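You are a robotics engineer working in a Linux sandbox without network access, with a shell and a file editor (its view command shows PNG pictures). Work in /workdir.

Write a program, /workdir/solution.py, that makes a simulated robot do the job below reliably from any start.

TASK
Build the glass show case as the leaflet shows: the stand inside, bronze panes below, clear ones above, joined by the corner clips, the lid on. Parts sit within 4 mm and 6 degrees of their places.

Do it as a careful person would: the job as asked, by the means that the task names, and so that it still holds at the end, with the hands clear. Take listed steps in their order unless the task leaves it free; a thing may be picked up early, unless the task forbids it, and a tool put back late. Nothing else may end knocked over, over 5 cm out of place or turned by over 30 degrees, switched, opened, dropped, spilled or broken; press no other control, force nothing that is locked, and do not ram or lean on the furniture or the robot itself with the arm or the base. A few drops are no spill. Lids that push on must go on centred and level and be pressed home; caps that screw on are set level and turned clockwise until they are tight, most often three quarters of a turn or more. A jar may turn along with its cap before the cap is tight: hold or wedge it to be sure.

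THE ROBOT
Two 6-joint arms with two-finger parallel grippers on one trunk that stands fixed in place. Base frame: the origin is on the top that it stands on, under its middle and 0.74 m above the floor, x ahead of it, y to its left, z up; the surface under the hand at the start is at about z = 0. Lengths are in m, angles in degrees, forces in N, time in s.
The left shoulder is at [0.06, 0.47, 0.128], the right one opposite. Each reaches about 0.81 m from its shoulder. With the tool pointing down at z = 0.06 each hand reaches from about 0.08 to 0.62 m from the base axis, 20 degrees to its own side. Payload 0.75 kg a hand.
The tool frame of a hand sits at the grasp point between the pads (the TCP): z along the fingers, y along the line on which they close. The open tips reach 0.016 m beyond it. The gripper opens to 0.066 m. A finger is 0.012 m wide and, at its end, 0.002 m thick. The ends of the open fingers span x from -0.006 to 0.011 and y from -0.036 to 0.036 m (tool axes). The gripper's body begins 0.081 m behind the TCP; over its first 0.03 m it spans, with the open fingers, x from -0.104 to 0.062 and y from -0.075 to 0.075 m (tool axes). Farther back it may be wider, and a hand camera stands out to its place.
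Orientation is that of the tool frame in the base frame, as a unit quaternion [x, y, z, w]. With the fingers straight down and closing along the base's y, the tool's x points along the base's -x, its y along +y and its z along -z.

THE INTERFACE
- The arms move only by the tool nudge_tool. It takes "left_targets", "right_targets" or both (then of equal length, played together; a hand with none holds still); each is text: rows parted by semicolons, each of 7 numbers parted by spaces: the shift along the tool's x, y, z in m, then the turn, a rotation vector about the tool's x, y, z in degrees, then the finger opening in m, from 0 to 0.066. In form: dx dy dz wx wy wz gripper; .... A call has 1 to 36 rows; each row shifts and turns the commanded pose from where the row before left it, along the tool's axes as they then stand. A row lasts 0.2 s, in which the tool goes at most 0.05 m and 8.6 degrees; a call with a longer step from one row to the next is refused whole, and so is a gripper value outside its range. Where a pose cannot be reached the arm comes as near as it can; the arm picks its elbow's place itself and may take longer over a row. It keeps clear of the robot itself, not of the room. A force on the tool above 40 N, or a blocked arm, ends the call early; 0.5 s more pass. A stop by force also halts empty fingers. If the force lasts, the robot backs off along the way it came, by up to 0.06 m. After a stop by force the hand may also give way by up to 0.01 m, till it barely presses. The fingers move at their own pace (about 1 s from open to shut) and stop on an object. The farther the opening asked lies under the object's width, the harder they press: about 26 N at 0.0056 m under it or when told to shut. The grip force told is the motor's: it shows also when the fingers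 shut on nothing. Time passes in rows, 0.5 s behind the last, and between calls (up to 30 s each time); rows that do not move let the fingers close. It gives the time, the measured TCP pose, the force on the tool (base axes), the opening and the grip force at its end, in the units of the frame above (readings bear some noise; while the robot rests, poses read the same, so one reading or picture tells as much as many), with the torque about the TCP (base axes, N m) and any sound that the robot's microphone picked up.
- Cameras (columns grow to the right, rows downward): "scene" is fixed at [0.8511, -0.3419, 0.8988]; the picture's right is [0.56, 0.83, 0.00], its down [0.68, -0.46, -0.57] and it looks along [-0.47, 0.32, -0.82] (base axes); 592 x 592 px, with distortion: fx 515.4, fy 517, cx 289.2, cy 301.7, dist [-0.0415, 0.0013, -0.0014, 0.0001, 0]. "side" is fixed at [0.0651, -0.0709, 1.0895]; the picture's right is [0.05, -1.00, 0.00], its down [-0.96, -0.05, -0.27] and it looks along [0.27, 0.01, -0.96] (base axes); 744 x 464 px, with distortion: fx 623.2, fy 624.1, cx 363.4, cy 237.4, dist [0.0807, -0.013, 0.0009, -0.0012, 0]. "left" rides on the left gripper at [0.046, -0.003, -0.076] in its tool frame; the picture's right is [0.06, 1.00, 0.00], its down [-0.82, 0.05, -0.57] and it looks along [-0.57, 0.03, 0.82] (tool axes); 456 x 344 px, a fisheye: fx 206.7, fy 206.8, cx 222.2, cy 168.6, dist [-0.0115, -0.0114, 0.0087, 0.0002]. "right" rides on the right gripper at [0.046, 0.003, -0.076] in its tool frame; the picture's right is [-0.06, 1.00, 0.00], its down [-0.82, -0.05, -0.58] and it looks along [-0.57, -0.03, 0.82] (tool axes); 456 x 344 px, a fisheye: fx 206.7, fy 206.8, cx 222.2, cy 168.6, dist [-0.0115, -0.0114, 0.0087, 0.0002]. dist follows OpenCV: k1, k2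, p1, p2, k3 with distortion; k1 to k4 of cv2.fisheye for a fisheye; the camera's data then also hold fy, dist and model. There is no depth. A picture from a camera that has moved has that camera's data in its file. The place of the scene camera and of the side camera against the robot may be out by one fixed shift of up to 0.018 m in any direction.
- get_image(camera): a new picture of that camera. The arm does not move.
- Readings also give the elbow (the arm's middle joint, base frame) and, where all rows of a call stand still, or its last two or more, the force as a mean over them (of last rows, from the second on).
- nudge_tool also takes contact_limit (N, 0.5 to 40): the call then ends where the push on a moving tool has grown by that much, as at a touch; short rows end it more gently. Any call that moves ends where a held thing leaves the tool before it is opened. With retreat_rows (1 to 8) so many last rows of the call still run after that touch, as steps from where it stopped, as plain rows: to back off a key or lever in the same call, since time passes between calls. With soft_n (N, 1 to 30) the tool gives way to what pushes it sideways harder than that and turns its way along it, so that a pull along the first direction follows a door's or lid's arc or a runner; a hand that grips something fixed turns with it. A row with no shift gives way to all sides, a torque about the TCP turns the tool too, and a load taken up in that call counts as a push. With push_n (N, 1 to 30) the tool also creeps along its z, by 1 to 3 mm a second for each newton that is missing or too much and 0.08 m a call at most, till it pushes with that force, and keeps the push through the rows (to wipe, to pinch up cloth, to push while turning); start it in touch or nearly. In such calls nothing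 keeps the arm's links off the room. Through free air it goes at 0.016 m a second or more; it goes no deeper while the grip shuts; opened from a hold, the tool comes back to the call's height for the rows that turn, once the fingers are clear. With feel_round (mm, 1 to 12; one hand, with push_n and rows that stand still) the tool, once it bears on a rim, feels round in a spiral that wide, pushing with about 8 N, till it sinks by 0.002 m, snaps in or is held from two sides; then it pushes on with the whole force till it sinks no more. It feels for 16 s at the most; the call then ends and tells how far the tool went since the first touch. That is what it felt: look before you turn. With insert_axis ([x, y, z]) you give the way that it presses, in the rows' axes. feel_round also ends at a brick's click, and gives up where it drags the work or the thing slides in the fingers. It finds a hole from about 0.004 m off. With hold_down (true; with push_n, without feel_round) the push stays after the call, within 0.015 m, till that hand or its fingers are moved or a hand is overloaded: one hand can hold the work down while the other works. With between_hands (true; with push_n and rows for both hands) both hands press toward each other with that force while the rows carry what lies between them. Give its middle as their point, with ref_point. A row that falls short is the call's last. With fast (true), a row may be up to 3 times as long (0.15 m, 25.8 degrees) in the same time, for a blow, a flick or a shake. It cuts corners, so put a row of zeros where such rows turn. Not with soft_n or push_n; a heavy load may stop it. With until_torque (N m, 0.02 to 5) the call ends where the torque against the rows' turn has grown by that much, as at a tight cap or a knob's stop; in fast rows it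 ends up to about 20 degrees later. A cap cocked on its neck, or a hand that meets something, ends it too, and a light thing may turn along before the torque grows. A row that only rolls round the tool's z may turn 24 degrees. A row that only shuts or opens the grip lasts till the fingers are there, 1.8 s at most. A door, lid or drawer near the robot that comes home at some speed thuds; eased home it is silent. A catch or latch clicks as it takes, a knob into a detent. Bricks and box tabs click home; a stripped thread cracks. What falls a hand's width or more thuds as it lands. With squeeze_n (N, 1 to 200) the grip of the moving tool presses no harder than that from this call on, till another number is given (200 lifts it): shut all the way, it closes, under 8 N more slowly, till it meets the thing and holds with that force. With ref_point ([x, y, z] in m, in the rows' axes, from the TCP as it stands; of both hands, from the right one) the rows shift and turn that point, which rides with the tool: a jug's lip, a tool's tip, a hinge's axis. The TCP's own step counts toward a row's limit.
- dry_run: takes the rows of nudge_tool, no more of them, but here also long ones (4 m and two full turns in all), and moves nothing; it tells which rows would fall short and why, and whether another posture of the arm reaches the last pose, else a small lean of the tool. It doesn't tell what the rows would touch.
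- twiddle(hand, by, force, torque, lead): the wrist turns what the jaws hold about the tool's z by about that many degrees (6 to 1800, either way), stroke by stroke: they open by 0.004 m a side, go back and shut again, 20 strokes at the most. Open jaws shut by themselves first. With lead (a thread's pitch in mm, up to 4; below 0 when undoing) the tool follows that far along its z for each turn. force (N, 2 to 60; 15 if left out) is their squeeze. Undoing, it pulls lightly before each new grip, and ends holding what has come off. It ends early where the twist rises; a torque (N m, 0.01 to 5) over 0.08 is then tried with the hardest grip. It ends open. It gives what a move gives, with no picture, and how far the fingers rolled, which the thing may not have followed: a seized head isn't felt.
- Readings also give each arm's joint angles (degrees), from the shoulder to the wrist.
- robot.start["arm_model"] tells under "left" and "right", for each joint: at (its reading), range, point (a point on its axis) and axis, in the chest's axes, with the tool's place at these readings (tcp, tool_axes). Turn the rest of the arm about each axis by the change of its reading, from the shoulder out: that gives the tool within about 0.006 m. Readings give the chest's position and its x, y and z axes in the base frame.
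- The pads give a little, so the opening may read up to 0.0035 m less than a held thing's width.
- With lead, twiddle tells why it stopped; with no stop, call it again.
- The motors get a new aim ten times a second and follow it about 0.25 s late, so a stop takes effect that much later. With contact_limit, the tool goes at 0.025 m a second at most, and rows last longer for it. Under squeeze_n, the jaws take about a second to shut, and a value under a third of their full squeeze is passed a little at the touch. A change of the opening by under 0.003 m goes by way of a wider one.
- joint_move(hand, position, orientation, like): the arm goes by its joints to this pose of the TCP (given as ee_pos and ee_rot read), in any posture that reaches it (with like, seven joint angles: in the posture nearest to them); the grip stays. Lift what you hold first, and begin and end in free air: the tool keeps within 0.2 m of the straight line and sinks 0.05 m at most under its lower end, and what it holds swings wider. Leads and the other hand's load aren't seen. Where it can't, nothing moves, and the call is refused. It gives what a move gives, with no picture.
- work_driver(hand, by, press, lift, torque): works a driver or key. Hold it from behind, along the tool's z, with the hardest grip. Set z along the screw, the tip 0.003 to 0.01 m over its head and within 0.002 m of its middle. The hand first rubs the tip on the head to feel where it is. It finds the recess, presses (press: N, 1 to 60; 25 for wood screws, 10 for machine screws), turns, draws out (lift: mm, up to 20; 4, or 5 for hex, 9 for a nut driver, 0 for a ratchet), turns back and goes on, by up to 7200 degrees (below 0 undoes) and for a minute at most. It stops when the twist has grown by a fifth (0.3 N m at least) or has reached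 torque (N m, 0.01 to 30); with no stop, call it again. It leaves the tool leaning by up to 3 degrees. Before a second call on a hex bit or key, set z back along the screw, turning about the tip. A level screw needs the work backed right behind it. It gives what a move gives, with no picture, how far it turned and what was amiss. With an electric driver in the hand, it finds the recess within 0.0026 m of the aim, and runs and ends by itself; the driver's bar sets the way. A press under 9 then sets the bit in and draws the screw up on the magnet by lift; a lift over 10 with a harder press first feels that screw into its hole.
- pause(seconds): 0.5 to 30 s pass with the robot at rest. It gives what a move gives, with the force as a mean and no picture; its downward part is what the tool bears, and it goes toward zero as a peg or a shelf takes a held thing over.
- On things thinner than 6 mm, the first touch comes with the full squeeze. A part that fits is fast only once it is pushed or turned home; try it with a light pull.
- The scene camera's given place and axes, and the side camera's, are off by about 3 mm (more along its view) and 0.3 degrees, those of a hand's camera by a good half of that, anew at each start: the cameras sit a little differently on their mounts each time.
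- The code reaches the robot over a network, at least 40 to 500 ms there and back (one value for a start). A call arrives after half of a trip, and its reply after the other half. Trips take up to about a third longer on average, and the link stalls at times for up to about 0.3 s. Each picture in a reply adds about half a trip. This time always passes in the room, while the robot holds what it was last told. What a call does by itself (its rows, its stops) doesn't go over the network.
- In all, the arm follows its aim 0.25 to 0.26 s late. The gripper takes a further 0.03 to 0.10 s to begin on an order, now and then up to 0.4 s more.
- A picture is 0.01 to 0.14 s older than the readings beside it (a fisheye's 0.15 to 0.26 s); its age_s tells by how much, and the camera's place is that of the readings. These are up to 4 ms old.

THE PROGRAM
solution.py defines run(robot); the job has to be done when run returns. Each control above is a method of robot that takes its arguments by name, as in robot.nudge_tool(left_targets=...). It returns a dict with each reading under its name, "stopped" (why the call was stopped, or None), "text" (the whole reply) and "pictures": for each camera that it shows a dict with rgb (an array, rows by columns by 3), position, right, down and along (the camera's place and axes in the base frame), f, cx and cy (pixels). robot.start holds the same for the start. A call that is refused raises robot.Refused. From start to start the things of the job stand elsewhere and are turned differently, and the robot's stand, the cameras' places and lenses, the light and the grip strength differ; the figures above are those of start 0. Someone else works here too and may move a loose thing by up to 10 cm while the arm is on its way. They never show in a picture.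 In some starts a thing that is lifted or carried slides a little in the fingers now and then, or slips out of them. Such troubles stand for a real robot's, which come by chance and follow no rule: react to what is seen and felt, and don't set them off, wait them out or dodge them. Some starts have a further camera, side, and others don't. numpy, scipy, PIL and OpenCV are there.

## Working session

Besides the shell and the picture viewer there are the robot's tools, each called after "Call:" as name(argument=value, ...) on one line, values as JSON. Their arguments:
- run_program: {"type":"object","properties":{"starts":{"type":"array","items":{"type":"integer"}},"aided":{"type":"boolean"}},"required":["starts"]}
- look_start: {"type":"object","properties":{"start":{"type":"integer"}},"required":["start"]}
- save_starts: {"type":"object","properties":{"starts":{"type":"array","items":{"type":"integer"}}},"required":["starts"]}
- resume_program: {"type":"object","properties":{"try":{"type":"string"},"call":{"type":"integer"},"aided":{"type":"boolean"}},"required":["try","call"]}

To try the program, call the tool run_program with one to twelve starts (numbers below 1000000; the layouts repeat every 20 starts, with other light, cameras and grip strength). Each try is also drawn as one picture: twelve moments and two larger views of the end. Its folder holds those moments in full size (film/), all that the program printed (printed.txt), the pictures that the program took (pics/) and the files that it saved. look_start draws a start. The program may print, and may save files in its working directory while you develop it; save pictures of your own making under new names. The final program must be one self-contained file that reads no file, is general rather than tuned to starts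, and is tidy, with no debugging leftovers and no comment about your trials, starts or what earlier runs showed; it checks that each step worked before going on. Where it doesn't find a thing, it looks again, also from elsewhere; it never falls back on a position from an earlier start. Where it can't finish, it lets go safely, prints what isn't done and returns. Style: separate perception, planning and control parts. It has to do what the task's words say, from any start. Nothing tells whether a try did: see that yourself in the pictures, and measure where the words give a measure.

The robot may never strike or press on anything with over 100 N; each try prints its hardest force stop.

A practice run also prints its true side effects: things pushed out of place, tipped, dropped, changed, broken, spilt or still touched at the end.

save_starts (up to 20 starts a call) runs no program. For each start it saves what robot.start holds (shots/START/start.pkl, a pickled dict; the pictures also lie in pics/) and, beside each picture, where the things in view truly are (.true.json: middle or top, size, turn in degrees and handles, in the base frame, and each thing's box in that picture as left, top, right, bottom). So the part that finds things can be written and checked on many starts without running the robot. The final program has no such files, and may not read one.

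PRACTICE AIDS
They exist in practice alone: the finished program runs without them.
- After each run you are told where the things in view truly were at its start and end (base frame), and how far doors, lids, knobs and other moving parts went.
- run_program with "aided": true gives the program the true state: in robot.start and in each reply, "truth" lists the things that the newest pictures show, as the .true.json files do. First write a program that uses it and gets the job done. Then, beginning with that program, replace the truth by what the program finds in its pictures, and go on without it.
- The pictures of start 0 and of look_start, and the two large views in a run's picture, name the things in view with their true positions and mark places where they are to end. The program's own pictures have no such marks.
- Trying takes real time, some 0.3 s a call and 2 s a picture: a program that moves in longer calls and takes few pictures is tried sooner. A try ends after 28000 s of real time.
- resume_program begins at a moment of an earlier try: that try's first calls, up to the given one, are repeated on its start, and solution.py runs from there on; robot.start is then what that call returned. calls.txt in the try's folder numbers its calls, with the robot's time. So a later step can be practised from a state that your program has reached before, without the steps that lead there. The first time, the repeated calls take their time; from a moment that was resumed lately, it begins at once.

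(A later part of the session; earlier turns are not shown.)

```bash
cd /workdir; cat src/40_shapes.py src/50_world.py
```

```text
# ======================================================================================
# The things: their shapes (in mm), their edges as cameras see them, and how they are held and fitted
# ======================================================================================

QUARTERS = [turn(EZ, k * np.pi / 2) for k in range(4)]
NORMALS = np.array([quarter[:3, 0] for quarter in QUARTERS])
BOARD_TOP, PLINTH_TOP, WALL_LINE = 15 * MM, 43 * MM, 61 * MM

Grip = collections.namedtuple("Grip", "tool width")
Entry = collections.namedtuple("Entry", "touch dip path")


def square(reach, height, length=None):
    """The four sides of a square about the z axis, in the order of NORMALS."""
    length = reach if length is None else length
    return np.array([apply(quarter, [(reach, -length, height), (reach, length, height)]) for quarter in QUARTERS]) * MM


def grips_at(point, closing, approach, tilts, width):
    """Grips on one point, leaning about the closing line, with the camera on either side."""
    ways = [(rot(closing, tilt * DEG) @ approach, side * closing) for tilt in tilts for side in (1, -1)]
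    return [Grip(frame(np.c_[np.cross(y, z), y, z], np.array(point) * MM) @ shift(*-PAD), width * MM) for z, y in ways]


def turned_grips(grips, turns):
    return [Grip(pose @ grip.tool, grip.width) for pose in turns for grip in grips]


def resting(body, pose):
    """The pose lowered until the body stands on z = 0, centred over the origin."""
    points = apply(pose, body.points)
    return shift(*-(points.max(0) + points.min(0))[:2] / 2, -points[:, 2].min()) @ pose


class Bench:
    """What stays put: the table and what is around it, the board with the plinth and the racks, and the leaflet."""

    BOARD = ((-135, 195), (-420, 420), (0, 15))
    plinth = box((-82, 82), (-82, 82), (15, 43))
    racks = union([box((-12, 149), (132 * side, 218 * side), (15, 31)) for side in (1, -1)])
    leaflet = hull([(x, y, z) for x, z in ((200, 0), (345, 270), (410, 270), (410, 0)) for y in (-570, -95)])
    table = box((-900, 900), (-1200, 1200), (-50, 0))
    walls = union([box((-900, 900), (-800, -608), (0, 1200)), box((420, 600), (-800, 900), (0, 1200)),
                   box((100, 600), (660, 900), (0, 1200))])
    fittings = union([box((-97, 97), (-97, 97), (15, 25)), plinth, racks, leaflet])
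    hiders = union([box(*BOARD), plinth, racks, leaflet])
    body = union([table, block(*BOARD), fittings, walls])
    TABLE = np.array([0.385, 0.595])
    RIM = np.array([(195, -420, 15), (195, 420, 15), (-135, 420, 15), (-135, -420, 15)]) * MM

    def marks(self, eye):
        rim = np.stack([self.RIM, np.roll(self.RIM, -1, 0)], 1)
        toward = NORMALS @ eye.point
        far = toward < (self.RIM * NORMALS).sum(1)
        marks = eye.lines(rim[far], NORMALS[far], cue(TAN, 0.4, -0.8))
        far, near = toward < 0.082, toward > 0.09
        marks += eye.lines(square(82, 43)[far], NORMALS[far], BRIGHTER)
        marks += eye.lines(square(82, 43)[near], NORMALS[near], ANY, 0.2)
        marks += eye.lines(square(82, 25, 56)[near], NORMALS[near], BRIGHTER, 0.2)
        marks += eye.lines(square(54.7, 43), NORMALS, cue(GREEN, 1), 0.3)
        marks += eye.lines(square(64.6, 43, 55), NORMALS, BRIGHTER, 0.3)
        return marks + eye.circle(15.2 * MM, PLINTH_TOP, ANY, 0.5)


class Fingers:
    """The two edges of each finger that the hand's own camera sees against the background."""

    EDGES = np.array([[(-3.36, 0.46, 10.9), (-24.25, 6.26, -46.6)], [(8.36, 2.83, 14.4), (14.2, 15.1, -14.3)]]) * MM
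    OUTWARD = np.array([(-1, -1, 0), (0, 1, 1)])

    def __init__(self, width):
        self.edges = self.EDGES + EY * width / 2

    def marks(self, eye):
        mirror = np.array([1, -1, 1])
        return eye.lines([self.edges, self.edges * mirror], np.r_[self.OUTWARD, self.OUTWARD * mirror], BRIGHTER)


class Lathed:
    """A round brass piece, from the radii and heights of its profile."""

    def __init__(self, profile):
        self.profile = np.array(profile, float)
        self.body = self.solid(32)

    def solid(self, count):
        rings = [ring(radius, height, count) for radius, height in self.profile]
        return union([hull(np.r_[low, high]) for low, high in zip(rings, rings[1:])])

    def marks(self, eye):
        bearing, distance = np.arctan2(eye.point[1], eye.point[0]), np.hypot(*eye.point[:2]) / MM
        sides = [[rot(EZ, bearing + side * np.arccos(min(1, low[0] / distance))) @ (low[0], 0, end[1]) for end in (low, high)]
                 for low, high in zip(self.profile, self.profile[1:]) if low[0] == high[0] for side in (1, -1)]
        marks = eye.lines(np.array(sides) * MM, contrast=cue(BRASS, 1))
        for radius, height in self.profile * MM:
            marks += eye.circle(radius, height, cue(BRASS, 1))
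        return eye.outline(marks, self.body)


class Shape:
    """A kind of part.

    places: its poses in the finished case. twins: the turns that leave it as it is. rests: how it can lie about,
    the way it is built in first. keys: the points that enter first, depth: how far they enter, and binds: how firmly
    it holds a neighbour along its axes. slack: how far it may be off its place once it is built in.
    """

    opaque = True
    round_grip = False
    twins = [np.eye(4)]
    rests = tints = ()
    depth = 14 * MM
    binds = np.ones(3)
    play, leeway = 20 * MM, 1.8 * MM
    usual_support = 0.4
    in_hand = mm_deg(2, 0.6, 2, 1.5, 3, 1)

    def apart(self, pose, other):
        """By how much two poses differ, at the point where they differ most."""
        points = self.body.points
        return min(np.linalg.norm(apply(pose @ twin, points) - apply(other, points), axis=1).max() for twin in self.twins)

    def entry(self, attempt):
        """Relative to its place: the pose in which it comes to the opening, how far it dips, and its way on."""
        return Entry(shift(0, 0, self.depth), 7 * MM, [])


class Stand(Shape):
    """Its origin is the middle of its foot's underside."""

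    name = "stand"
    round_grip = True
    lathed = Lathed([(15, 0), (15, 20), (8, 26), (8, 50), (22, 56), (22, 68)])
    body = union([cylinder(15, 0, 24), cylinder(8, 24, 50, 6), cylinder(22.3, 52, 68)])
    solid = lathed.body
    twins = [turn(EZ, k * 15 * DEG) for k in range(24)]
    places = [shift(0, 0, 27 * MM)]
    depth = 16 * MM
    rests = [np.eye(4), resting(solid, turn(EY, 82.9 * DEG)), resting(solid, turn(EY, np.pi))]
    turns = (10, 360, 10)
    tints, darkest = [BRASS], 0
    grips = turned_grips(grips_at((0, 0, 60), EY, -EZ, (0, 15, 30, 45, 60, 82), 44), twins)
    keys = ring(12, 0, 4) * MM
    slack = mm_deg(0.3, 0.3, 0.3, 0.7, 0.7, 0.01)

    def marks(self, eye):
        return self.lathed.marks(eye) + eye.circle(15 * MM, 20 * MM, ANY, 0.7) + eye.circle(22 * MM, 68 * MM, ANY, 0.4)

    def entry(self, attempt):
        """It dips in with one side of its foot and wobbles, so that the hole's rim centres it."""
        def leaning(bearing, back, sunk):
            heading = turn(EZ, (100 * attempt + bearing) * DEG)
            return heading @ shift(-back * MM, 0, self.depth - sunk * MM) @ turn(EY, 6 * DEG) @ inverse(heading)

        wobble = [leaning(bearing, 0, 3) for bearing in range(0, 241, 60)]
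        return Entry(leaning(0, 1, -1.6), 3 * MM, wobble + [shift(0, 0, self.depth - 7.5 * MM)])


class Pane(Shape):
    """Its origin is the middle of its lower edge, its y its normal."""

    opaque = False
    body = solid = box((-54.5, 54.5), (-2.25, 2.25), (0, 109))
    edges = apply(shift(0, 0, 54.5 * MM) @ turn(EX, np.pi / 2), np.r_[square(54.5, 2.25), square(54.5, -2.25)])
    twins = QUARTERS[::2]
    grips = turned_grips(grips_at((0, 0, 92), EY, -EZ, (0, 15, 30), 5) + grips_at((5, 0, 95), EY, -EZ, (42,), 5)
                         + grips_at((22, 0, 94), EY, -EZ, (30, 42, 52), 5) + grips_at((36, 0, 93), EY, -EZ, (52, 61, 70), 5), twins)
    keys = np.array([(-54.5, 0, 0), (54.5, 0, 0)]) * MM
    binds = np.array([0.3, 1, 1])
    in_hand = mm_deg(2, 0.4, 2, 0.45, 3, 0.5)
    usual_support = 0.25
    play = 16 * MM

    def __init__(self, name, rim_contrast, quarters, level, depth, slack):
        self.name, self.rim_contrast, self.depth, self.slack = name, rim_contrast, depth * MM, slack
        self.places = [QUARTERS[k] @ shift(0, WALL_LINE, level * MM) for k in quarters]

    def marks(self, eye):
        return eye.outline(eye.lines(self.edges, contrast=self.rim_contrast, weights=0.5), self.body)

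    def entry(self, attempt):
        """It goes in with one corner first, slides up to the end of the gap, and then comes level."""
        side, across = (-1) ** attempt, (0, 0, 1.5, -1.5)[attempt % 4] * MM

        def slanted(angle, beyond, sunk):
            corner = shift(side * beyond * MM, across, self.depth - sunk * MM)
            return corner @ about(side * self.keys[1], turn(EY, side * angle * DEG))

        return Entry(slanted(4, -3, 0), 5 * MM, [slanted(4, 2.5, 5), slanted(0, 1.5, 8)])


class Clip(Shape):
    """Its origin is the middle of its post; its slotted arms run along x and y."""

    name = "clip"
    CUE = cue(WHITE, 1, -0.2, 0.25)
    SWAP = frame(np.array([[0.0, 1, 0], [1, 0, 0], [0, 0, -1]]))
    WALL = [(5.7, 15.5), (4.7, 15.5), (2.8, 11), (2.8, -11), (4.7, -15.5), (5.7, -15.5)]
    arm = union([hull([(x, side * y, z) for x in (5, 23.6) for y, z in wall]) for wall in [WALL] for side in (1, -1)]
                + [box((5, 23.6), (-3, 3), (-1.5, 1.5))])
    solid = union([box((-5.7, 5.7), (-5.7, 5.7), (-15.5, 15.5)), arm, arm.at(SWAP)])
    body = union([box((-5.7, 23.6), (-5.7, 5.7), (-15.5, 15.5)), box((-5.7, 5.7), (-5.7, 23.6), (-15.5, 15.5))])
    twins = [np.eye(4), SWAP]
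    places = [quarter @ shift(-WALL_LINE, -WALL_LINE, 138 * MM) for quarter in QUARTERS]
    rests = [resting(body, np.eye(4)), resting(body, turn(EX, np.pi / 2)),
             resting(body, turn(EX, np.pi / 2) @ turn(EZ, -135 * DEG))]
    turns = (360, 360, 360)
    tints, darkest = [GREY], 0.27
    grips = turned_grips(grips_at((17.5, 0, 5), EY, -EZ, (0, 15, 30, 45, 60), 11.4)
                         + grips_at((17.5, 0, -5), EY, EZ, (0, -15, -30, -45, -60), 11.4)
                         + grips_at((17.5, 0, 0), EY, -EX, (0,), 11.4)
                         + grips_at((7.4, 7.4, 7), unit(EX - EY), -EZ, (38, 45, 54, 63), 41.4), twins)
    keys = np.array([(16, 0, -15.5), (0, 16, -15.5)]) * MM
    slack = mm_deg(1.5, 1.5, 0.4, 1, 1, 1)
    play = 16 * MM

    def __init__(self):
        walls = np.array([[(y * side, z) for y, z in self.WALL] for side in (1, -1)])
        ends = np.concatenate([np.full((2, 6, 1), 23.6), walls], 2)
        lines = [np.stack([ends, np.roll(ends, 1, 1)], 2), np.stack([ends, ends - (17.9, 0, 0)], 2),
                 [[(x, -5.7, z), (x, 5.7, z)] for x, z in corners((-5.7, 5.7), (-15.5, 15.5))],
                 [[(23.6, -2.8, z), (23.6, 2.8, z)] for z in (-1.5, 1.5)]]
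        lines = np.concatenate([np.reshape(group, (-1, 2, 3)) for group in lines]) * MM
        upright = np.array([[(x, x, -15.5), (x, x, 15.5)] for x in (-5.7, 5.7)]) * MM
        self.edges = np.r_[lines, apply(self.SWAP, lines), upright]

    def marks(self, eye):
        return eye.outline(eye.lines(self.edges, contrast=self.CUE), self.solid)

    def entry(self, attempt):
        """It starts a little outside its place, so that the post clears the panes' ends."""
        out = -(1.0, 1.8, 0.4)[attempt % 3] * MM
        return Entry(shift(out, out, self.depth), 7.5 * MM, [])


class Lid(Shape):
    """Its origin is the middle of its skirt's lower edge."""

    name = "lid"
    round_grip = True
    knob = Lathed([(12, 28), (12, 42.5)])
    plate = union([box((-76, 76), (-76, 76), (8.3, 18)), box((-70.5, 70.5), (-70.5, 70.5), (0, 8.3))])
    body = solid = union([plate, cylinder(12, 18, 43)])
    twins = QUARTERS
    places = [shift(0, 0, 240 * MM)]
    rests = [np.eye(4)]
    turns = (90,)
    tints, darkest = [BROWN, BRASS], 0
    grips = turned_grips(grips_at((0, 0, 34), EY, -EZ, (0, 15, 30, 45), 24), Stand.twins)
    keys = np.array([apply(quarter, (61, 0, 0)) for quarter in QUARTERS]) * MM
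    depth = 8 * MM
    slack = mm_deg(2, 2, 0.5, 0.5, 0.5, 1)

    def marks(self, eye):
        edges = eye.lines(np.r_[square(76, 18), square(76, 8.3), square(70.5, 0)], contrast=cue(BROWN, 0.6, 0.5))
        return eye.outline(edges, self.plate) + self.knob.marks(eye)


BENCH, STAND, CLIP, LID = Bench(), Stand(), Clip(), Lid()
BRONZE = Pane("bronze pane", cue(AMBER, 1, 0.4, 0.2), (2, 0, 3, 1), 27.3, 15.7, mm_deg(0.7, 0.6, 0.3, 1.2, 0.15, 0.35))
CLEAR = Pane("clear pane", cue(AQUA, 1, 0.15, 0.2), (0, 2, 3, 1), 139, 14.5, mm_deg(1.2, 1.5, 0.4, 1.8, 0.3, 0.7))
BUILD_ORDER = (STAND, BRONZE, CLIP, CLEAR, LID)
RACK_SLOTS = [(shape, shift((5 + 42 * index) * MM, side * 175 * MM, BOARD_TOP) @ turn(EZ, np.pi / 2))
              for shape, side in ((BRONZE, 1), (CLEAR, -1)) for index in range(4)]

# ======================================================================================
# Perception: what is where
# ======================================================================================

class Trouble(Exception):
    """A step could not be done as planned."""


class Hopeless(Exception):
    """The job cannot be finished."""


class Part:
    """One piece of the case. It is racked, lies about, is held, or is built in and then has a place."""

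    def __init__(self, shape, pose, racked=False):
        self.shape, self.pose, self.racked = shape, pose, racked
        self.place = self.holder = None
        self.failures, self.tired = [], False

    def body(self):
        return self.shape.body.at(self.pose)

    def solid(self):
        return self.shape.solid.at(self.pose)

    def level(self):
        return self.body().points[:, 2].min()

    def top(self):
        return self.body().points[:, 2].max()

    def height_over(self, seat):
        return (apply(inverse(seat) @ self.pose, self.shape.keys) - self.shape.keys)[:, 2].max()

    def sideways_of(self, place):
        """How far its middle and its top are beside where they belong."""
        points = self.shape.body.points
        points = np.array([points.mean(0), points[points[:, 2] > points[:, 2].max() - MM].mean(0)])
        return np.linalg.norm((apply(self.pose, points) - apply(place, points))[:, :2], axis=1).max()

    def lying_spread(self, shifted):
        """The spread of its pose when it may have slid by some millimetres; on the board's edge it may also tilt."""
        points = self.body().points
        on_edge = np.ptp(ground_under(points + 4 * MM * NORMALS[:, None])) > 0
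        sigmas = mm_deg(shifted, shifted, *((1, 2, 2) if on_edge else (0.5, 0.5, 0.5)), 5)
        return spread_about(self.pose, frame(None, points.mean(0)), sigmas)

    def rest(self):
        """The index of the rest that is nearest to how it lies."""
        ups = np.array([[(rest @ twin)[2, :3] for twin in self.shape.twins] for rest in self.shape.rests])
        return (ups @ self.pose[2, :3]).max(1).argmax()


class World:
    """The parts that are known, and the space in which missing ones may be."""

    ANYWHERE = box((-300, 400), (-700, 700), (0, 75))

    def __init__(self, base):
        self.base = base
        self.parts = [Part(shape, pose, racked=True) for shape, pose in RACK_SLOTS]
        self.last_seen = np.zeros(3)
        self.unexplored = [self.ANYWHERE]

    def obstacles(self, without=()):
        parts = [part.body() for part in self.parts if part not in without]
        return union([BENCH.body, TRUNK.at(self.base)] + parts + self.unexplored)

    def hiders(self, without=()):
        parts = [part.solid() for part in self.parts if part.shape.opaque and part not in without]
        return union([BENCH.hiders, TRUNK.at(self.base)] + parts)

    def known(self, without=()):
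        """Everything that may be seen on the board and the table, apart from the robot's arms."""
        parts = [part.solid() for part in self.parts if part not in without]
        return union([BENCH.fittings, union([TRUNK, FEET]).at(self.base)] + parts)

    def spare(self, shape):
        return [part for part in self.parts if part.shape is shape and part.place is None]

    def lacks(self, shape):
        return sum(part.shape is shape for part in self.parts) < len(shape.places)

    def lacking(self):
        return [shape for shape in BUILD_ORDER if self.lacks(shape)]

    def forget(self, part):
        self.parts.remove(part)
        self.last_seen = part.body().points.mean(0)
        self.unexplored += [self.ANYWHERE] + ([] if part.holder else [part.body()])

    def free_slots(self):
        taken = [part.pose[:3, 3] for part in self.parts if part.racked]
        return [pose for _, pose in RACK_SLOTS if all(np.abs(pose[:3, 3] - other).max() > 0.02 for other in taken)]

    def lying_near(self, part):
        return [other for other in self.parts if other is not part and other.shape.rests and other.place is None
                and np.linalg.norm((other.pose - part.pose)[:2, 3]) < 0.15]

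    def next_shape(self):
        return next((shape for shape in BUILD_ORDER if self.open_places(shape)), None)

    def built(self):
        return [part for part in self.parts if part.place is not None]

    def open_places(self, shape):
        taken = [part.place[:3, 3] for part in self.built() if part.shape is shape]
        return [place for place in shape.places if all(np.abs(place[:3, 3] - other).max() > MM for other in taken)]

    def bearers(self, shape, place):
        """The built-in parts that a part goes into or onto at this place, each with the key that meets it."""
        return [(part, key) for key in apply(place, shape.keys) for part in self.built() if part.shape is not shape
                and shape.body.at(place).gaps(part.shape.body.at(part.place)).min() < 2 * MM
                and part.shape.body.at(part.place).hides(key, key[None] + MM * EZ, 3 * MM)[0]]

    def seat_for(self, shape, place):
        """The place, moved along with the parts that bear it as they now stand."""
        rows, misses = [np.diag(1 / mm_deg(5, 5, 5, 0.3, 0.3, 1.5))], [np.zeros(6)]
        for part, key in self.bearers(shape, place):
            weights = part.shape.binds[:, None] * part.place[:3, :3].T / (0.5 * MM)
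            rows.append(weights @ swing([key - place[:3, 3]])[0])
            misses.append(weights @ (apply(part.pose @ inverse(part.place), key) - key))
        return nudged(place, np.linalg.lstsq(np.concatenate(rows), np.concatenate(misses), rcond=None)[0])


def find_base(view):
    """The robot's base frame within the case frame, from where the tan board lies on the green table; or None."""
    cell, half = 0.004, 0.48
    x, y = np.meshgrid(np.arange(-0.45, 1.15, cell), np.arange(-0.85, 0.85, cell), indexing="ij")
    pixels = view.project(np.stack([x, y, np.full(x.shape, BOARD_TOP)], -1), view.read_pose)
    tan, green = (np.linalg.norm(tints(view.colours(pixels)) - tint, axis=-1) < 0.19 for tint in (TAN, GREEN))
    evidence = ((tan * 1.0 - green) * view.inside(pixels)).astype(np.float32)
    grid = np.stack(np.meshgrid(*[np.arange(-half, half, cell)] * 2, [0.0], indexing="ij"), -1)[:, :, 0]
    matches = []
    for yaw in np.arange(-44, 45, 2) * DEG:
        u, v, _ = np.moveaxis(grid @ rot(EZ, yaw), -1, 0)
        outside = np.maximum(np.abs(u - 0.03) - 0.165, np.abs(v) - 0.42)
        felt = np.maximum(np.abs(u), np.abs(v)) < 0.055
        template = ((outside < 0) * 1.0 - (outside >= 0) * (outside < 0.04) - 2.0 * felt).astype(np.float32)
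        _, score, _, (column, row) = cv2.minMaxLoc(cv2.matchTemplate(evidence, template, cv2.TM_CCORR))
        matches.append((score / np.abs(template).sum(), x[row, 0] + half, y[0, column] + half, yaw))
    _, case_x, case_y, yaw = max(matches)
    base = inverse(shift(case_x, case_y, 0) @ turn(EZ, yaw))
    spread = mm_deg(12, 12, 12, *((2, 2, 2) if view.fisheye else (0.4, 0.4, 1.2)))
    fit = Fit(lambda x: [(view, motion(x * spread) @ base @ view.read_pose, BENCH, np.eye(4))], 6,
              lambda x: BENCH.hiders, (20, 6, 3), 3000)
    view.pose = motion(fit.x * spread) @ base @ view.read_pose
    step = fit.x * spread * (1, 1, 0, 0, 0, 1)
    return motion(step) @ base if fit.support()[0] > 0.3 else None


def locate_robot(robot):
    """The robot's base frame within the case frame, from the first picture in which the bench is recognised."""
    cameras = [camera for camera in ("scene", "side", *SIDES) if camera in robot.start["pictures"]]
    fresh = (robot.get_image(camera=camera)["pictures"][camera] for camera in cameras)
    for picture in itertools.chain((robot.start["pictures"][camera] for camera in cameras), fresh):
        base = find_base(View(picture))
        if base is not None:
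            return base
    raise Hopeless("no camera shows the board with the plinth")


class Sight:
    """Takes pictures, works out where each was taken from, and measures parts in them."""

    VIEW_NOISE = mm_deg(0.5, 0.5, 0.5, 0.1, 0.1, 0.1)
    SEAT_NOISE = mm_deg(0.2, 0.2, 0.2, 0.03, 0.03, 0.03)

    def __init__(self, robot, world, hands):
        self.robot, self.world, self.hands = robot, world, hands

    def look(self, hand):
        """A picture from a hand's camera. If the bench is recognised in it, that also calibrates the arm."""
        view = View(self.robot.get_image(camera=hand.side)["pictures"][hand.side], hand.lens.gains)
        if hand.part is None and hand.width > 0.02:
            self.find_seat(hand, view)
        model, view.hand = hand.model, hand
        view.pose, view.spread, gain = model.expect(lambda x: model.camera(hand.joints, x), self.VIEW_NOISE)
        others = [other.outline() for other in self.hands if other is not hand]
        view.blockers = union([hand.in_own_sight(hand.width)] + [body.at(inverse(view.pose)) for body in others])
        landmarks = [(BENCH, np.eye(4))] + [(part.shape, part.pose) for part in self.world.parts if part.racked]
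        hiders = self.world.hiders()
        doubt = view.doubt(view.spread, 0.2)
        fit = Fit(lambda x: [(view, view.pose @ motion(view.spread @ x), *mark) for mark in landmarks], 6,
                  lambda x: hiders, (int(min(2 * doubt, 50)), 9, 3) if doubt > 6 else (7, 3), 20000 if doubt > 6 else 600)
        support, count = fit.support()
        view.located = support > (0.45 if doubt > 6 else 0.35) and count > (100 if doubt > 6 else 15)
        if view.located:
            view.pose = view.pose @ motion(view.spread @ fit.x)
            view.spread = view.spread @ np.linalg.cholesky(fit.covariance)
            model.learn(gain, fit)
            hand.carry()
        return view

    def find_seat(self, hand, view):
        model, shape = hand.model, Fingers(hand.width)
        seat, spread, gain = model.expect(model.seat, self.SEAT_NOISE)
        fit = Fit(lambda x: [(view, seat @ motion(spread @ x), shape, np.eye(4))], 6, lambda x: None,
                  (14, 4) if np.abs(spread).max() > 1.2 * MM else (4,), 600)
        if fit.support()[0] > 0.6:
            model.learn(gain, fit)

    def measure(self, views, guesses, reach=9):
        """Fits parts to pictures. guesses: for each part a pose, and its spread along the part's own axes.

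        Gives for each part its pose, the share of its edges that were found, and their number.
        """
        parts = list(guesses)
        still = self.world.hiders(parts)
        riders = {view.hand.part: index for index, view in enumerate(views) if view.hand is not None}

        def poses(x):
            steps = x.reshape(-1, 6)
            cameras = [view.pose @ motion(view.spread @ step) for view, step in zip(views, steps)]
            found = [pose @ motion(spread @ step) for (pose, spread), step in zip(guesses.values(), steps[len(views):])]
            return cameras, [cameras[riders[part]] @ inverse(views[riders[part]].pose) @ pose if part in riders else pose
                             for part, pose in zip(parts, found)]

        def layout(x):
            cameras, found = poses(x)
            return [(view, camera, part.shape, pose)
                    for part, pose in zip(parts, found) for view, camera in zip(views, cameras)]

        def hiders(x):
            return union([still] + [part.shape.solid.at(pose) for part, pose in zip(parts, poses(x)[1]) if part.shape.opaque])

        fit = Fit(layout, 6 * (len(views) + len(parts)), hiders, (reach, 5, 3) if reach > 9 else (reach, 3), 300 * reach)
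        return {part: Finding(pose, *fit.support(index * len(views) + np.arange(len(views))))
                for index, (part, pose) in enumerate(zip(parts, poses(fit.x)[1]))}


Finding = collections.namedtuple("Finding", "pose support count")


def spread_about(pose, pivot, sigmas):
    """The spread of a part's pose, in its own axes, from independent shifts and turns along a pivot's axes."""
    relative = inverse(pose) @ pivot
    rotation = relative[:3, :3]
    return np.block([[rotation, np.cross(relative[:3, 3], rotation.T).T], [np.zeros((3, 3)), rotation]]) * sigmas
```

```bash
cd /workdir; cat src/55_search.py
```

```text
def ground_under(points):
    """The height of the board or the table under each point."""
    low, high = BENCH.RIM.min(0)[:2], BENCH.RIM.max(0)[:2]
    return BOARD_TOP * ((points[..., :2] > low) & (points[..., :2] < high)).all(-1)


def settled(shape, pose):
    """A pose that stands on z = 0, raised and tilted until it rests on the board, the table or both."""
    points = shape.body.at(pose).points
    feet = points[points[:, 2] < MM]
    feet = (feet + np.linspace(0, 1, 25)[:, None, None, None] * (feet[:, None] - feet)).reshape(-1, 3)
    heights, middle = ground_under(feet), feet.mean(0) * (1, 1, 0)
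    if np.ptp(heights) == 0:
        return raised(pose, heights[0])
    rows = np.c_[(feet - middle)[:, :2], np.ones(len(feet))]
    along_x, along_y, height = linprog((0, 0, 1), -rows, -heights, bounds=[(-0.4, 0.4)] * 2 + [(0, None)]).x
    return raised(about(middle, motion(np.array([0, 0, 0, along_y, -along_x, 0]))), height) @ pose


class Clues:
    """What the colours in one picture tell about loose parts, where nothing known is in the way."""

    PALETTE = np.array([GREY, TAN, GREEN, BROWN, BRASS], np.float32)
    IN_SHADE = np.array([(0.2, 0.05), (0.08, 0.01), (0, 0), (0, 0), (0, 0)], np.float32)
    STRIDE = 2

    def __init__(self, view, known):
        self.view, self.eye = view, view.pose[:3, 3]
        found, light = tints(view.smooth), view.smooth.mean(-1) + 10
        self.lightness = light / np.percentile(np.r_[light[np.linalg.norm(found - TAN, axis=-1) < 0.15], 160], 70)
        shade = np.clip(-np.log(self.lightness), -0.2, 1.1)[..., None, None]
        self.distances = np.linalg.norm(found[..., None, :] - self.PALETTE - shade * self.IN_SHADE, axis=-1)
        pixels = np.stack(np.meshgrid(*(np.arange(0.5, size, self.STRIDE) for size in view.size)), -1)
        rays = view.rays(pixels)
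        self.floor = self.eye - rays * self.eye[2] / np.minimum(rays[..., 2:], -1e-3)
        self.open = (np.abs(self.floor[..., :2]) < BENCH.TABLE).all(-1) & view.inside(pixels)
        glaring = (view.smooth[::self.STRIDE, ::self.STRIDE, 1] + 10) / view.gains[1] > 255
        self.open &= ~(glaring & (ground_under(self.floor + rays * BOARD_TOP / np.minimum(rays[..., 2:], -1e-3)) > 0))
        if view.blockers is not None:
            self.cover(view.blockers.at(view.pose))
        self.cover(known)

    def cover(self, body):
        self.open[self.open] = ~body.hides(self.eye, self.floor[self.open], 2 * MM)

    def evidence(self, shape):
        """For each pixel, from -1 to 1, whether it has the shape's colours; and whether it counts at all."""
        own = np.isin(self.PALETTE[:, 0], np.float32(shape.tints)[:, 0])
        margin = self.distances[..., ~own].min(-1) - self.distances[..., own].min(-1)
        counts = cv2.resize(self.open.astype(np.float32), tuple(self.view.size))
        return np.dstack([np.clip(np.minimum(margin, self.lightness - shape.darkest) / 0.1, -1, 1) * counts, counts])

    def on_level(self, evidence, points):
        pixels = self.view.project(points)
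        return self.view.colours(pixels, evidence) * self.view.inside(pixels)[..., None]

    def shadow(self, body, centre, cell, half):
        """The body's outline as the camera sees it, on a square grid that lies level about a centre."""
        rays = body.points - self.eye
        points = self.eye + rays * (centre[2] - self.eye[2]) / np.minimum(rays[:, 2:], -1e-3)
        cells = np.rint(16 * np.clip((points - centre)[:, :2] / cell + half, -999, 999)).astype(np.int32)
        image = np.zeros((2 * half + 1,) * 2, np.float32)
        for piece in np.split(cells, body.first_points[1:]):
            cv2.fillConvexPoly(image, cv2.convexHull(piece), 1, shift=4)
        return 0.5 * (image + cv2.erode(image, np.ones((3, 3))))


def level_grid(centre, cell, half_x, half_y):
    x, y = np.meshgrid(np.arange(-half_x, half_x + 1), np.arange(-half_y, half_y + 1))
    return centre + cell * np.stack([x, y, 0 * x], -1)


class Search:
    """Looks for loose parts of one shape in some pictures: first by colour, then by outline, then by edges."""

    HALF, RANGE = 45, 16

    def __init__(self, sight, clues, shape):
        self.sight, self.shape, self.clues = sight, shape, clues
        self.evidence = [each.evidence(shape) for each in clues]
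        self.cell = np.ptp(shape.body.points, axis=0).max() / 30

    def spots(self, count):
        """The places where most of the shape's colour is seen."""
        cell, foot = 4 * MM, self.shape.body.points[self.shape.body.at(self.shape.rests[0]).points[:, 2] < MM]
        points = level_grid(np.zeros(3), cell, *(BENCH.TABLE / cell).astype(int))
        points[..., 2] = ground_under(points) + 16 * MM
        votes = sum(each.on_level(evidence, points) for each, evidence in zip(self.clues, self.evidence))
        votes = cv2.GaussianBlur(votes, (0, 0), 0.22 * np.ptp(foot[:, 0]) / cell)
        share = votes[..., 0] / (votes[..., 1] + 0.6)
        peaks = (share == cv2.dilate(share, np.ones((7, 7)))) & (share > -0.2) & (votes[..., 0] + votes[..., 1] > 0.5)
        return points[peaks][np.argsort(-share[peaks])[:count]]

    def patches(self, centre, half):
        grid = level_grid(centre, self.cell, half, half)
        return [each.on_level(evidence, grid) for each, evidence in zip(self.clues, self.evidence)]

    def outlines(self, pose, centre):
        solid = self.shape.solid.at(pose)
        return [each.shadow(solid, centre, self.cell, self.HALF) for each in self.clues]

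    def overlap(self, pose):
        """The sum of the evidence within the shape's outlines, and the area of these outlines that counts."""
        centre = self.shape.body.at(pose).points.mean(0)
        pairs = zip(self.patches(centre, self.HALF), self.outlines(pose, centre))
        return sum((patch * outline[..., None]).sum((0, 1)) for patch, outline in pairs) / 30 ** 2

    def poses(self, spot):
        """Poses near a spot whose outlines cover most of the colour, the best first."""
        patches = [np.ascontiguousarray(patch[..., 0]) for patch in self.patches(spot, self.HALF + self.RANGE)]
        levels = np.unique(ground_under(spot + 20 * self.cell * NORMALS))
        found = []
        for level, (rest, turns) in itertools.product(levels, zip(self.shape.rests, self.shape.turns)):
            scores, poses = [], []
            for yaw in np.arange(0, turns, 10) * DEG:
                flat = shift(*spot[:2], 0) @ turn(EZ, yaw) @ rest
                outlines = self.outlines(raised(flat, level), spot)
                total = sum(cv2.matchTemplate(patch, outline, cv2.TM_CCORR) for patch, outline in zip(patches, outlines))
                _, score, _, cells = cv2.minMaxLoc(total)
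                scores.append(score)
                poses.append(shift(*(np.array(cells) - self.RANGE) * self.cell, 0) @ flat)
            for index in np.flatnonzero(scores == maximum_filter1d(scores, 5, mode="wrap")):
                steps = 3 * MM * np.r_[[np.zeros(3)], NORMALS][:1 if len(levels) == 1 else 5]
                found += [settled(self.shape, shift(*step) @ poses[index]) for step in steps]
        ranked = sorted(found, key=lambda pose: -self.overlap(pose)[0])[:30]
        return [pose for index, pose in enumerate(ranked)
                if all(self.shape.apart(pose, other) > 6.5 * MM for other in ranked[:index])][:6]

    def judge(self, pose, area=None):
        """The pose fitted to the edges, and its merit: above 1.3 or so for a part that is truly there."""
        part, points = Part(self.shape, pose), self.shape.body.at(pose).points
        views = [each.view for each in self.clues if each.view.sees(points).any()] or [self.clues[0].view]
        found = self.sight.measure(views, {part: (pose, part.lying_spread(2.5))}, 14)[part]
        evidence, own_area = self.overlap(found.pose)
        return evidence / (area or own_area + 0.05) + 2 * found.support, found.pose

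    def best(self):
        """The likeliest part that is not yet known, or None."""
        for spot in self.spots(4):
            poses = self.poses(spot)
            evidence, area = self.overlap(poses[0])
            if evidence > 0.15 * area + 0.1:
                merit, pose = max((self.judge(pose, area) for pose in poses), key=lambda verdict: verdict[0])
                if merit > 1.35:
                    return Part(self.shape, pose)
        return None


def standing_part(sight, views, shape):
    """A missing part that the pictures show in a place where it can be by now, or in a rack; or None."""
    world = sight.world
    places = world.open_places(shape) if BUILD_ORDER.index(shape) <= BUILD_ORDER.index(world.next_shape()) else []
    parts = [Part(shape, pose) for pose in places] + [Part(shape, pose, True) for pose in world.free_slots() if not shape.rests]
    findings = [(sight.measure(views, {part: (part.pose, np.diag(2 * shape.slack))})[part], part) for part in parts]
    for found, part in sorted(findings, key=lambda pair: -pair[0].support)[:1]:
        if found.support > 0.42 and found.count > 30:
            part.place, part.pose = None if part.racked else part.pose, found.pose
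            return part
    return None


def find_missing(sight, views):
    """Adds to the world those of the missing parts that the pictures show."""
    world = sight.world
    clues = [Clues(view, world.known()) for view in views]
    for shape in (LID, STAND, CLIP, BRONZE, CLEAR):
        while views and world.lacks(shape):
            part = (Search(sight, clues, shape).best() if shape.rests else None) or standing_part(sight, views, shape)
            if part is None:
                break
            world.parts.append(part)
            for each in clues:
                each.cover(part.solid())
    if not world.lacking():
        world.unexplored = []


def confirm(sight, view, part):
    """The pose of a part that is about to be picked up, from a picture taken just above it; None if it is not there."""
    if part.shape.tints and part.level() < BOARD_TOP + 5 * MM:
        merit, pose = Search(sight, [Clues(view, sight.world.known([part]))], part.shape).judge(part.pose)
        return pose if merit > 1 else None
    found = sight.measure([view], {part: (part.pose, np.diag(part.shape.slack))}, 14)[part]
    return found.pose if found.support > 0.35 else part.pose


def vanished(sight, view, parts):
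    """Those of some loose parts whose places the picture shows empty."""
    clues = [Clues(view, sight.world.known(parts))] if parts else []
    overlaps = [Search(sight, clues, part.shape).overlap(part.pose) for part in parts]
    return [part for part, (evidence, area) in zip(parts, overlaps) if area > 0.5 and evidence < -0.6 * area]


def measure_in_hand(sight, views, hand, others):
    """Fits a held part, and others with it. If it is not seen as it was taken, it has slid or turned between the pads."""
    part, tool = hand.part, views[0].pose @ inverse(hand.model.seat())
    hand.grasp(part, hand.grip, part.pose)

    def attempt(slid, turned, others):
        down = hand.tool()[2, :3] * (-1, 0, -1)
        pose = tool @ shift(*down * slid * MM) @ about(PAD, turn(EY, turned * DEG)) @ hand.hold
        return sight.measure(views, {part: (pose, hand.spread_of_part()), **others}, 16)

    findings = attempt(0, 0, others)
    if findings[part].support < part.shape.usual_support:
        slips = list(itertools.product((0, 6), (0, -8, 8, -17, 17, -28, 28, -42, 42)))
        supports = [attempt(*slip, {})[part].support - 0.07 * any(slip) for slip in slips]
        if np.argmax(supports) > 0:
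            findings = attempt(*slips[np.argmax(supports)], others)
    return findings
```

```bash
cd /workdir; cat src/60_planning.py src/65_choices.py
```

```text
# ======================================================================================
# Planning: postures and routes
# ======================================================================================

JOINT_TRAVEL = np.array([0.45, 0.45, 0.35, 0.2, 0.25, 0.12])
EASY_LOW, EASY_HIGH = np.radians([-150, -95, 27, -160, 16, -166]), np.radians([150, 65, 165, 160, 119, 166])


def posture(hand, tool):
    """The joints for a tool pose, if they keep clear of the arm's limits and singularities; else None."""
    joints = hand.model.solve(tool)
    return joints if joints is not None and (joints > EASY_LOW).all() and (joints < EASY_HIGH).all() else None


def travel(one, other):
    return np.linalg.norm((one - other) * JOINT_TRAVEL, axis=-1)


class Room:
    """The free space for one hand, at one finger opening and with one load, among fixed obstacles."""

    MARGIN = 16 * MM
    ALLOWANCE = np.array([0, 4, 0, 4, 4, 4, 4, 4, 6, 6, 6]) * MM

    def __init__(self, hand, obstacles, width, load=None):
        self.hand, self.obstacles, self.width, self.load = hand, obstacles, width, load

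    def gaps(self, joints):
        """The distances of the arm's and the load's pieces from the obstacles and from the arm itself."""
        links = self.hand.model.links(joints)
        limbs = union([TURRET.at(links[0])] + [limb.at(links[index]) for index, limb in LIMBS])
        gaps = [outline(links, self.width).gaps(self.obstacles) - self.ALLOWANCE[:, None], FRONT.at(links[6]).gaps(limbs) + 12 * MM]
        if self.load is not None:
            gaps.append(self.load.at(links[6]).gaps(union([self.obstacles, limbs])))
        return np.concatenate([gap.ravel() for gap in gaps])

    def clearance(self, joints):
        return self.gaps(joints).min()

    def route(self, start, goal):
        """Joint waypoints from start to goal, by way of a lazily checked road map; None if there is no way."""
        ends = np.minimum(self.gaps(start), self.gaps(goal))
        needed = np.minimum(self.MARGIN, ends - 0.25 * np.abs(ends) - 0.5 * MM)
        downs = np.array([self.hand.arm.tool(joints)[2, :3] for joints in (start, goal)])
        sway = np.arccos(np.clip(downs[0] @ downs[1], -1, 1)) + 50 * DEG

        def free(joints):
            down = self.hand.arm.tool(joints)[2, :3]
            steady = self.load is None or np.arccos(np.clip(downs @ down, -1, 1)).sum() < sway
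            return steady and (self.gaps(joints) > needed).all()

        @functools.lru_cache(maxsize=None)
        def passable(one, other):
            count = int(travel(nodes[one], nodes[other]) / 0.012) + 2
            shares = sorted(range(1, count), key=lambda k: -(k & -k))
            return all(free(nodes[one] + (nodes[other] - nodes[one]) * share / count) for share in shares)

        nodes = [start, goal]
        for batch in ((), self.waypoints(start, goal), self.strays(start, goal)):
            nodes += [joints for joints in batch if joints is not None and free(joints)]
            path = shortest_path(travel(np.array(nodes)[:, None], np.array(nodes)) + 0.05, passable)
            if path is not None:
                return [nodes[index] for index in path[1:]]
        return None

    def drawn_back(self, joints, rise, pull):
        """The tool's pose in a posture, but higher and nearer to the shoulder."""
        model = self.hand.model
        tool = model.tool(joints)
        inward = unit((apply(model.base(), self.hand.arm.shoulder) - tool[:3, 3]) * (1, 1, 0))
        return shift(*(rise * EZ + pull * inward)) @ tool

    def waypoints(self, start, goal):
        for share, rise, pull in itertools.product((0, 1, 0.5, 0.25, 0.75), (0, 0.04, 0.09, 0.15, 0.23), (0, 0.06, 0.14, 0.24)):
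            if rise + pull > 0:
                yield posture(self.hand, self.drawn_back(start + share * (goal - start), rise, pull))

    def strays(self, start, goal):
        random = np.random.default_rng(0)
        for _ in range(260):
            shares = np.clip(random.uniform(-0.4, 1.4) + random.normal(0, (0, 0, 0, 0.2, 0.2, 0.5)), 0, 1)
            size = random.uniform(0.1, 1)
            tool = self.drawn_back(start + shares * (goal - start), *size * random.uniform((0, -0.05), (0.3, 0.25)))
            yield posture(self.hand, nudged(tool, size * random.normal(0, mm_deg(60, 60, 10, 12, 12, 20))))


def shortest_path(lengths, passable):
    """The nodes from node 0 to node 1; edges are only checked once they lie on the shortest way."""
    while True:
        before = dijkstra(lengths, indices=1, return_predecessors=True)[1]
        if before[0] < 0:
            return None
        path = [0]
        while path[-1] != 1:
            path.append(before[path[-1]])
        blocked = next((edge for edge in zip(path, path[1:]) if not passable(*sorted(edge))), None)
        if blocked is None:
            return path
        lengths[blocked] = lengths[blocked[::-1]] = 0


def tool_looking(eye, target, roll):
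    """The tool pose whose camera lies at eye and sees the target just beyond the fingertips."""
    along = unit(target - eye)
    side = unit(np.cross(along, EZ + 0.01 * EX))
    rotation = np.c_[np.cross(side, along), side, along] @ rot(EZ, roll) @ rot(EY, 17 * DEG)
    return frame(rotation, eye) @ shift(-0.0465, 0, 0.0764)


def vantages(hand, room, target, distances, elevations, turns=16):
    """Free postures from which the hand's camera looks at the target, each with the effort of going there."""
    for distance, elevation, k in itertools.product(distances, elevations, range(turns)):
        eye = target + distance * rot(EZ, 2 * np.pi * k / turns) @ rot(EY, -elevation * DEG) @ EX
        postures = (posture(hand, tool_looking(eye, target, roll * DEG)) for roll in (0, 90, 180, 270))
        efforts = [(travel(joints, hand.joints) + 0.12 * awkwardness(joints), joints) for joints in postures if joints is not None]
        yield from itertools.islice((way for way in cheapest_first(efforts) if room.clearance(way[1]) > room.MARGIN), 1)


def cheapest_first(ways):
    return sorted(ways, key=lambda way: way[0])


def awkwardness(joints):
    """How near a posture is to a stretched elbow and to the wrist's limits, where the arm is least exact."""
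    elbow, twist, pitch, roll = np.degrees(joints[2:])
    excess = [(60 - elbow) / 20, (pitch - 103) / 15, (35 - pitch) / 15, (abs(roll) - 145) / 20, (abs(twist) - 120) / 30]
    return (np.maximum(excess, 0) ** 2).sum()


def sameness(target, camera, others):
    """By what angle a camera looks at the target too much like the most similar of some other cameras."""
    sights = unit([target - pose[:3, 3] for pose in [camera, *others]])
    return np.maximum(0, 40 * DEG - np.arccos(np.clip(sights[1:] @ sights[0], -1, 1))).max(initial=0)


def watching(hand, room, hiders, points, doubts, unlike):
    """Postures from which the hand's camera best tells where some points lie, the best first.

    doubts: for each part that bears on the points its shape, its pose and the information that there is on the pose.
    """
    def cost(effort, joints):
        camera, variance = hand.model.camera(joints), 0
        for shape, pose, known in doubts:
            near = points[np.argsort(np.linalg.norm(points - shape.body.at(pose).points.mean(0), axis=1))]
            levers = swing(apply(inverse(pose), near if shape is doubts[0][0] else near[:1]))
            covariance = np.linalg.inv(known + hand.lens.information(camera, shape, pose, hiders))
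            variance += np.einsum("nij,jk,nik,i->n", levers, covariance, levers, (1, 1, 0.3)).mean()
        return np.log(variance) + 0.4 * effort + 2 * sameness(points.mean(0), camera, unlike)

    ways = vantages(hand, room, points.mean(0), (0.16, 0.2, 0.25, 0.31), (12, 25, 38, 52, 68))
    return [joints for _, joints in cheapest_first((cost(effort, joints), joints) for effort, joints in ways)]


Transfer = collections.namedtuple("Transfer", "cost hand grip goal final passing", defaults=(None,) * 5)
Passing = collections.namedtuple("Passing", "giver grip pose")
NO_WAY = Transfer(np.inf)
LIFT, STAND_OFF = 34 * MM, 42 * MM


def headroom(part_top, tool, width):
    """How far the hand must rise for its fingertips to clear a height."""
    return part_top + 14 * MM - apply(tool, fingers(round(width / MM)).points)[:, 2].min()


def opening_for(shape, grip):
    return min(WIDE_OPEN, grip.width + shape.play)


class Planner:
    """Chooses the hand, the grip and the goal for moving one part."""

    def __init__(self, world, hands, part):
        self.world, self.hands, self.part, self.shape = world, hands, part, part.shape
        self.obstacles = world.obstacles([part])
        self.known, self.barred = {}, []

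    def strain(self, hand, grip, pose, carried):
        """The cost of reaching down to a part in this pose, and of holding it this much higher; inf if it cannot be."""
        tool, opening = pose @ grip.tool, opening_for(self.shape, grip)
        key = (hand.side, grip.width, carried, (tool.round(4) + 0).tobytes())
            self.known[key] = np.inf
            low = posture(hand, tool) if tool[2, 2] < -0.3 and abs(tool[2, 1]) < 0.2 else None
            if low is not None:
                rise = max(carried, headroom(apply(pose, self.shape.body.points)[:, 2].max(), tool, opening))
                high = posture(hand, raised(tool, rise))
                room = Room(hand, self.obstacles, opening)
                clearance = -1 if high is None else min(room.clearance(low), room.clearance(high))
                if clearance > 2 * MM:
                    lean = np.arccos(min(1, -tool[2, 2]))
                    self.known[key] = awkwardness(low) + (4 * MM / clearance) ** 2 + 0.7 * lean ** 2 + 0.2 * awkwardness(high)

    def carried(self, final):
        """How high over its goal the part arrives."""
        return self.shape.depth + 29 * MM if final else LIFT

    def holds(self, pose=None):
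        """The ways in which the part can be taken where it is, or in another pose; each a cost, a hand and a grip."""
        if pose is None and self.part.holder is not None:
            return [(0, self.part.holder, self.part.holder.present_grip())]
        pose = self.part.pose if pose is None else pose
        ways = [(self.strain(hand, grip, pose, LIFT) + self.reluctance(hand, grip, pose), hand, grip)
                for hand in self.hands for grip in self.shape.grips]
        return cheapest_first(way for way in ways if way[0] < np.inf)

    def reluctance(self, hand, grip, pose):
        """The cost of reaching across the case, and of grips like those that led nowhere."""
        across = pose[1, 3] * hand.arm.shoulder[1] < 0
        alike = [np.inf if grip is way.grip else 0.4 for way in self.barred + self.part.failures if way.hand is hand]
        return 1.2 * across + sum(alike)

    def has_route(self, transfer):
        hand, grip = transfer.hand, transfer.grip
        start = raised(self.part.pose, LIFT) if transfer.passing is None else transfer.passing.pose
        start = hand.joints if hand is self.part.holder else posture(hand, start @ grip.tool)
        goal = posture(hand, raised(transfer.goal @ grip.tool, self.carried(transfer.final)))
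        return Room(hand, self.obstacles, grip.width, self.shape.body.at(inverse(grip.tool))).route(start, goal) is not None

    def best(self, holds, poses, final):
        """The best way from one of the holds to one of the poses, however the part is turned in it."""
        best, goals = NO_WAY, [pose @ twin for pose in poses for twin in self.shape.twins]
        for cost, hand, grip in holds:
            if 0.6 * cost < best.cost:
                for goal in goals:
                    total = 0.6 * cost + self.strain(hand, grip, goal, self.carried(final))
                    if total < best.cost:
                        best = Transfer(total, hand, grip, goal, final)
        return best

    def direct(self, place, pose=None):
        return self.best(self.holds(pose), [place], True)

    def free_spots(self):
        """Where the part could be set down, the best first."""
        radius = max(np.linalg.norm(self.shape.body.at(rest).points[:, :2], axis=1).max() for rest in self.shape.rests)
        others = union([self.world.known([self.part]), BENCH.walls])
        shoulders = np.array([apply(hand.model.base(), hand.arm.shoulder)[:2] for hand in self.hands])
        spots = []
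        for x, y in corners(np.arange(-0.2, 0.33, 0.02), np.arange(-0.54, 0.55, 0.02)):
            reach = np.linalg.norm(shoulders - (x, y), axis=1).min()
            if 0.2 < reach < 0.48:
                column = cylinder(radius / MM + 8, 0, 60, 8).at(shift(x, y, 0))
                heights, room = ground_under(column.points), column.gaps(others).min()
                if np.ptp(heights) == 0 and room > 8 * MM:
                    way = np.linalg.norm(self.part.pose[:2, 3] - (x, y))
                    spots.append((abs(reach - 0.32) + 0.2 * way - 2 * min(room, 0.06) - heights[0], x, y, heights[0]))
        chosen = []
        for _, *spot in sorted(spots):
            if all(np.linalg.norm(np.subtract(spot, other)) > 0.07 for other in chosen):
                chosen.append(spot)
        return chosen[:4]

    def resting_poses(self, spot):
        """Poses in which the part could be left at a spot, each with the index of its rest."""
        return [(index, shift(*spot) @ turn(EZ, yaw * DEG) @ rest)
                for index, (rest, turns) in enumerate(zip(self.shape.rests, self.shape.turns)) for yaw in range(0, turns, 20)]

    def regrip(self, place):
        """A way to set the part down so that it can then be built in, or at least lies more nearly right."""
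        holds, best = self.holds(), NO_WAY
        now = len(self.shape.rests) - 1 if self.part.holder else self.part.rest()
        for spot in self.free_spots():
            for index, pose in self.resting_poses(spot):
                first = self.best(holds[:40], [pose], False) if index <= min(now, 1) else NO_WAY
                if first.cost < best.cost:
                    after = min(self.direct(place, pose).cost, 8 + 4 * index if index < now else np.inf)
                    best = min(best, first._replace(cost=first.cost + after), key=lambda way: way.cost)
            if best.cost < 5:
                break
        return best

    def put_away(self):
        """A way to be rid of the held part: into a free slot of a rack, or down on a free spot."""
        poses = [pose for spot in self.free_spots() for index, pose in self.resting_poses(spot) if index < 2] \
            if self.shape.rests else self.world.free_slots()
        return self.best(self.holds(), poses, False)

    def relay(self, place):
        """A way for one hand to bring the part and pass it in mid-air to the other, which builds it in."""
        def hand_at(grip):
            return union([fingers(round(opening_for(self.shape, grip) / MM)), PALM]).at(grip.tool)

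        onward = [self.best([(self.reluctance(hand, grip, np.eye(4)), hand, grip)], [place], True)
                  for hand in self.hands for grip in self.shape.grips]
        pairs = [(way.cost + 0.6 * cost, way, giver, grip) for way in onward if way.cost < np.inf
                 for cost, giver, grip in self.holds()
                 if giver is not way.hand and hand_at(grip).gaps(hand_at(way.grip)).min() > 9 * MM]
        for cost, way, giver, grip in cheapest_first(pairs)[:6]:
            pose = self.meeting([(giver, grip), (way.hand, way.grip)])
            if pose is not None:
                return way._replace(cost=cost + 2, passing=Passing(giver, grip, pose))
        return NO_WAY

    def meeting(self, grips):
        """A pose in mid-air in which both hands can hold the part, and can draw back from it; or None."""
        ways = []
        for x, y, z, yaw in corners((-0.15, -0.05, 0.05, 0.15), (-0.1, 0, 0.1), (0.1, 0.18, 0.26), range(0, 360, 15)):
            pose = shift(x, y, z) @ turn(EZ, yaw * DEG)
            postures = [[posture(hand, pose @ grip.tool @ shift(0, 0, -back)) for back in (0, STAND_OFF)] for hand, grip in grips]
            if all(joints is not None for pair in postures for joints in pair):
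                ways.append((sum(awkwardness(joints) for pair in postures for joints in pair) + z + (abs(x) < 0.1), pose, postures))
        for _, pose, postures in cheapest_first(ways):
            arms = [outline(hand.model.links(pair[0]), 0.02) for (hand, _), pair in zip(grips, postures)]
            clear = [Room(hand, self.obstacles, 0.03).clearance(joints) for (hand, _), pair in zip(grips, postures) for joints in pair]
            if min(*clear, self.shape.body.at(pose).gaps(self.obstacles).min()) > 25 * MM and arms[0].gaps(arms[1]).min() > 8 * MM:
                return pose
        return None


def choose(world, hands, parts):
    """Which of some parts of one shape to move next, and how."""
    shape = parts[0].shape
    planners, places = [Planner(world, hands, part) for part in parts], world.open_places(shape)
    for attempt in range(10):
        ways = [[planner.direct(place) for place in places] for planner in planners]
        costs = np.minimum([[way.cost for way in row] for row in ways], 20)
        pairs = list(zip(*linear_sum_assignment(costs)))
        row, column = min(pairs, key=lambda pair: (costs[pair] > 10, pair[1] if isinstance(shape, Pane) else costs[pair]))
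        way, planner = ways[row][column], planners[row]
        if way.cost > 6 or len(planner.barred) > 1:
            detour = planner.regrip(places[column]) if shape.rests else planner.relay(places[column])
            way = min(way._replace(cost=way.cost + 5 * len(planner.barred)), detour, key=lambda each: each.cost)
        if way.hand is None:
            break
        if planner.has_route(way):
            return planner.part, way
        planner.barred.append(way)
    raise Trouble(f"there is no way to move the {shape.name}")
```

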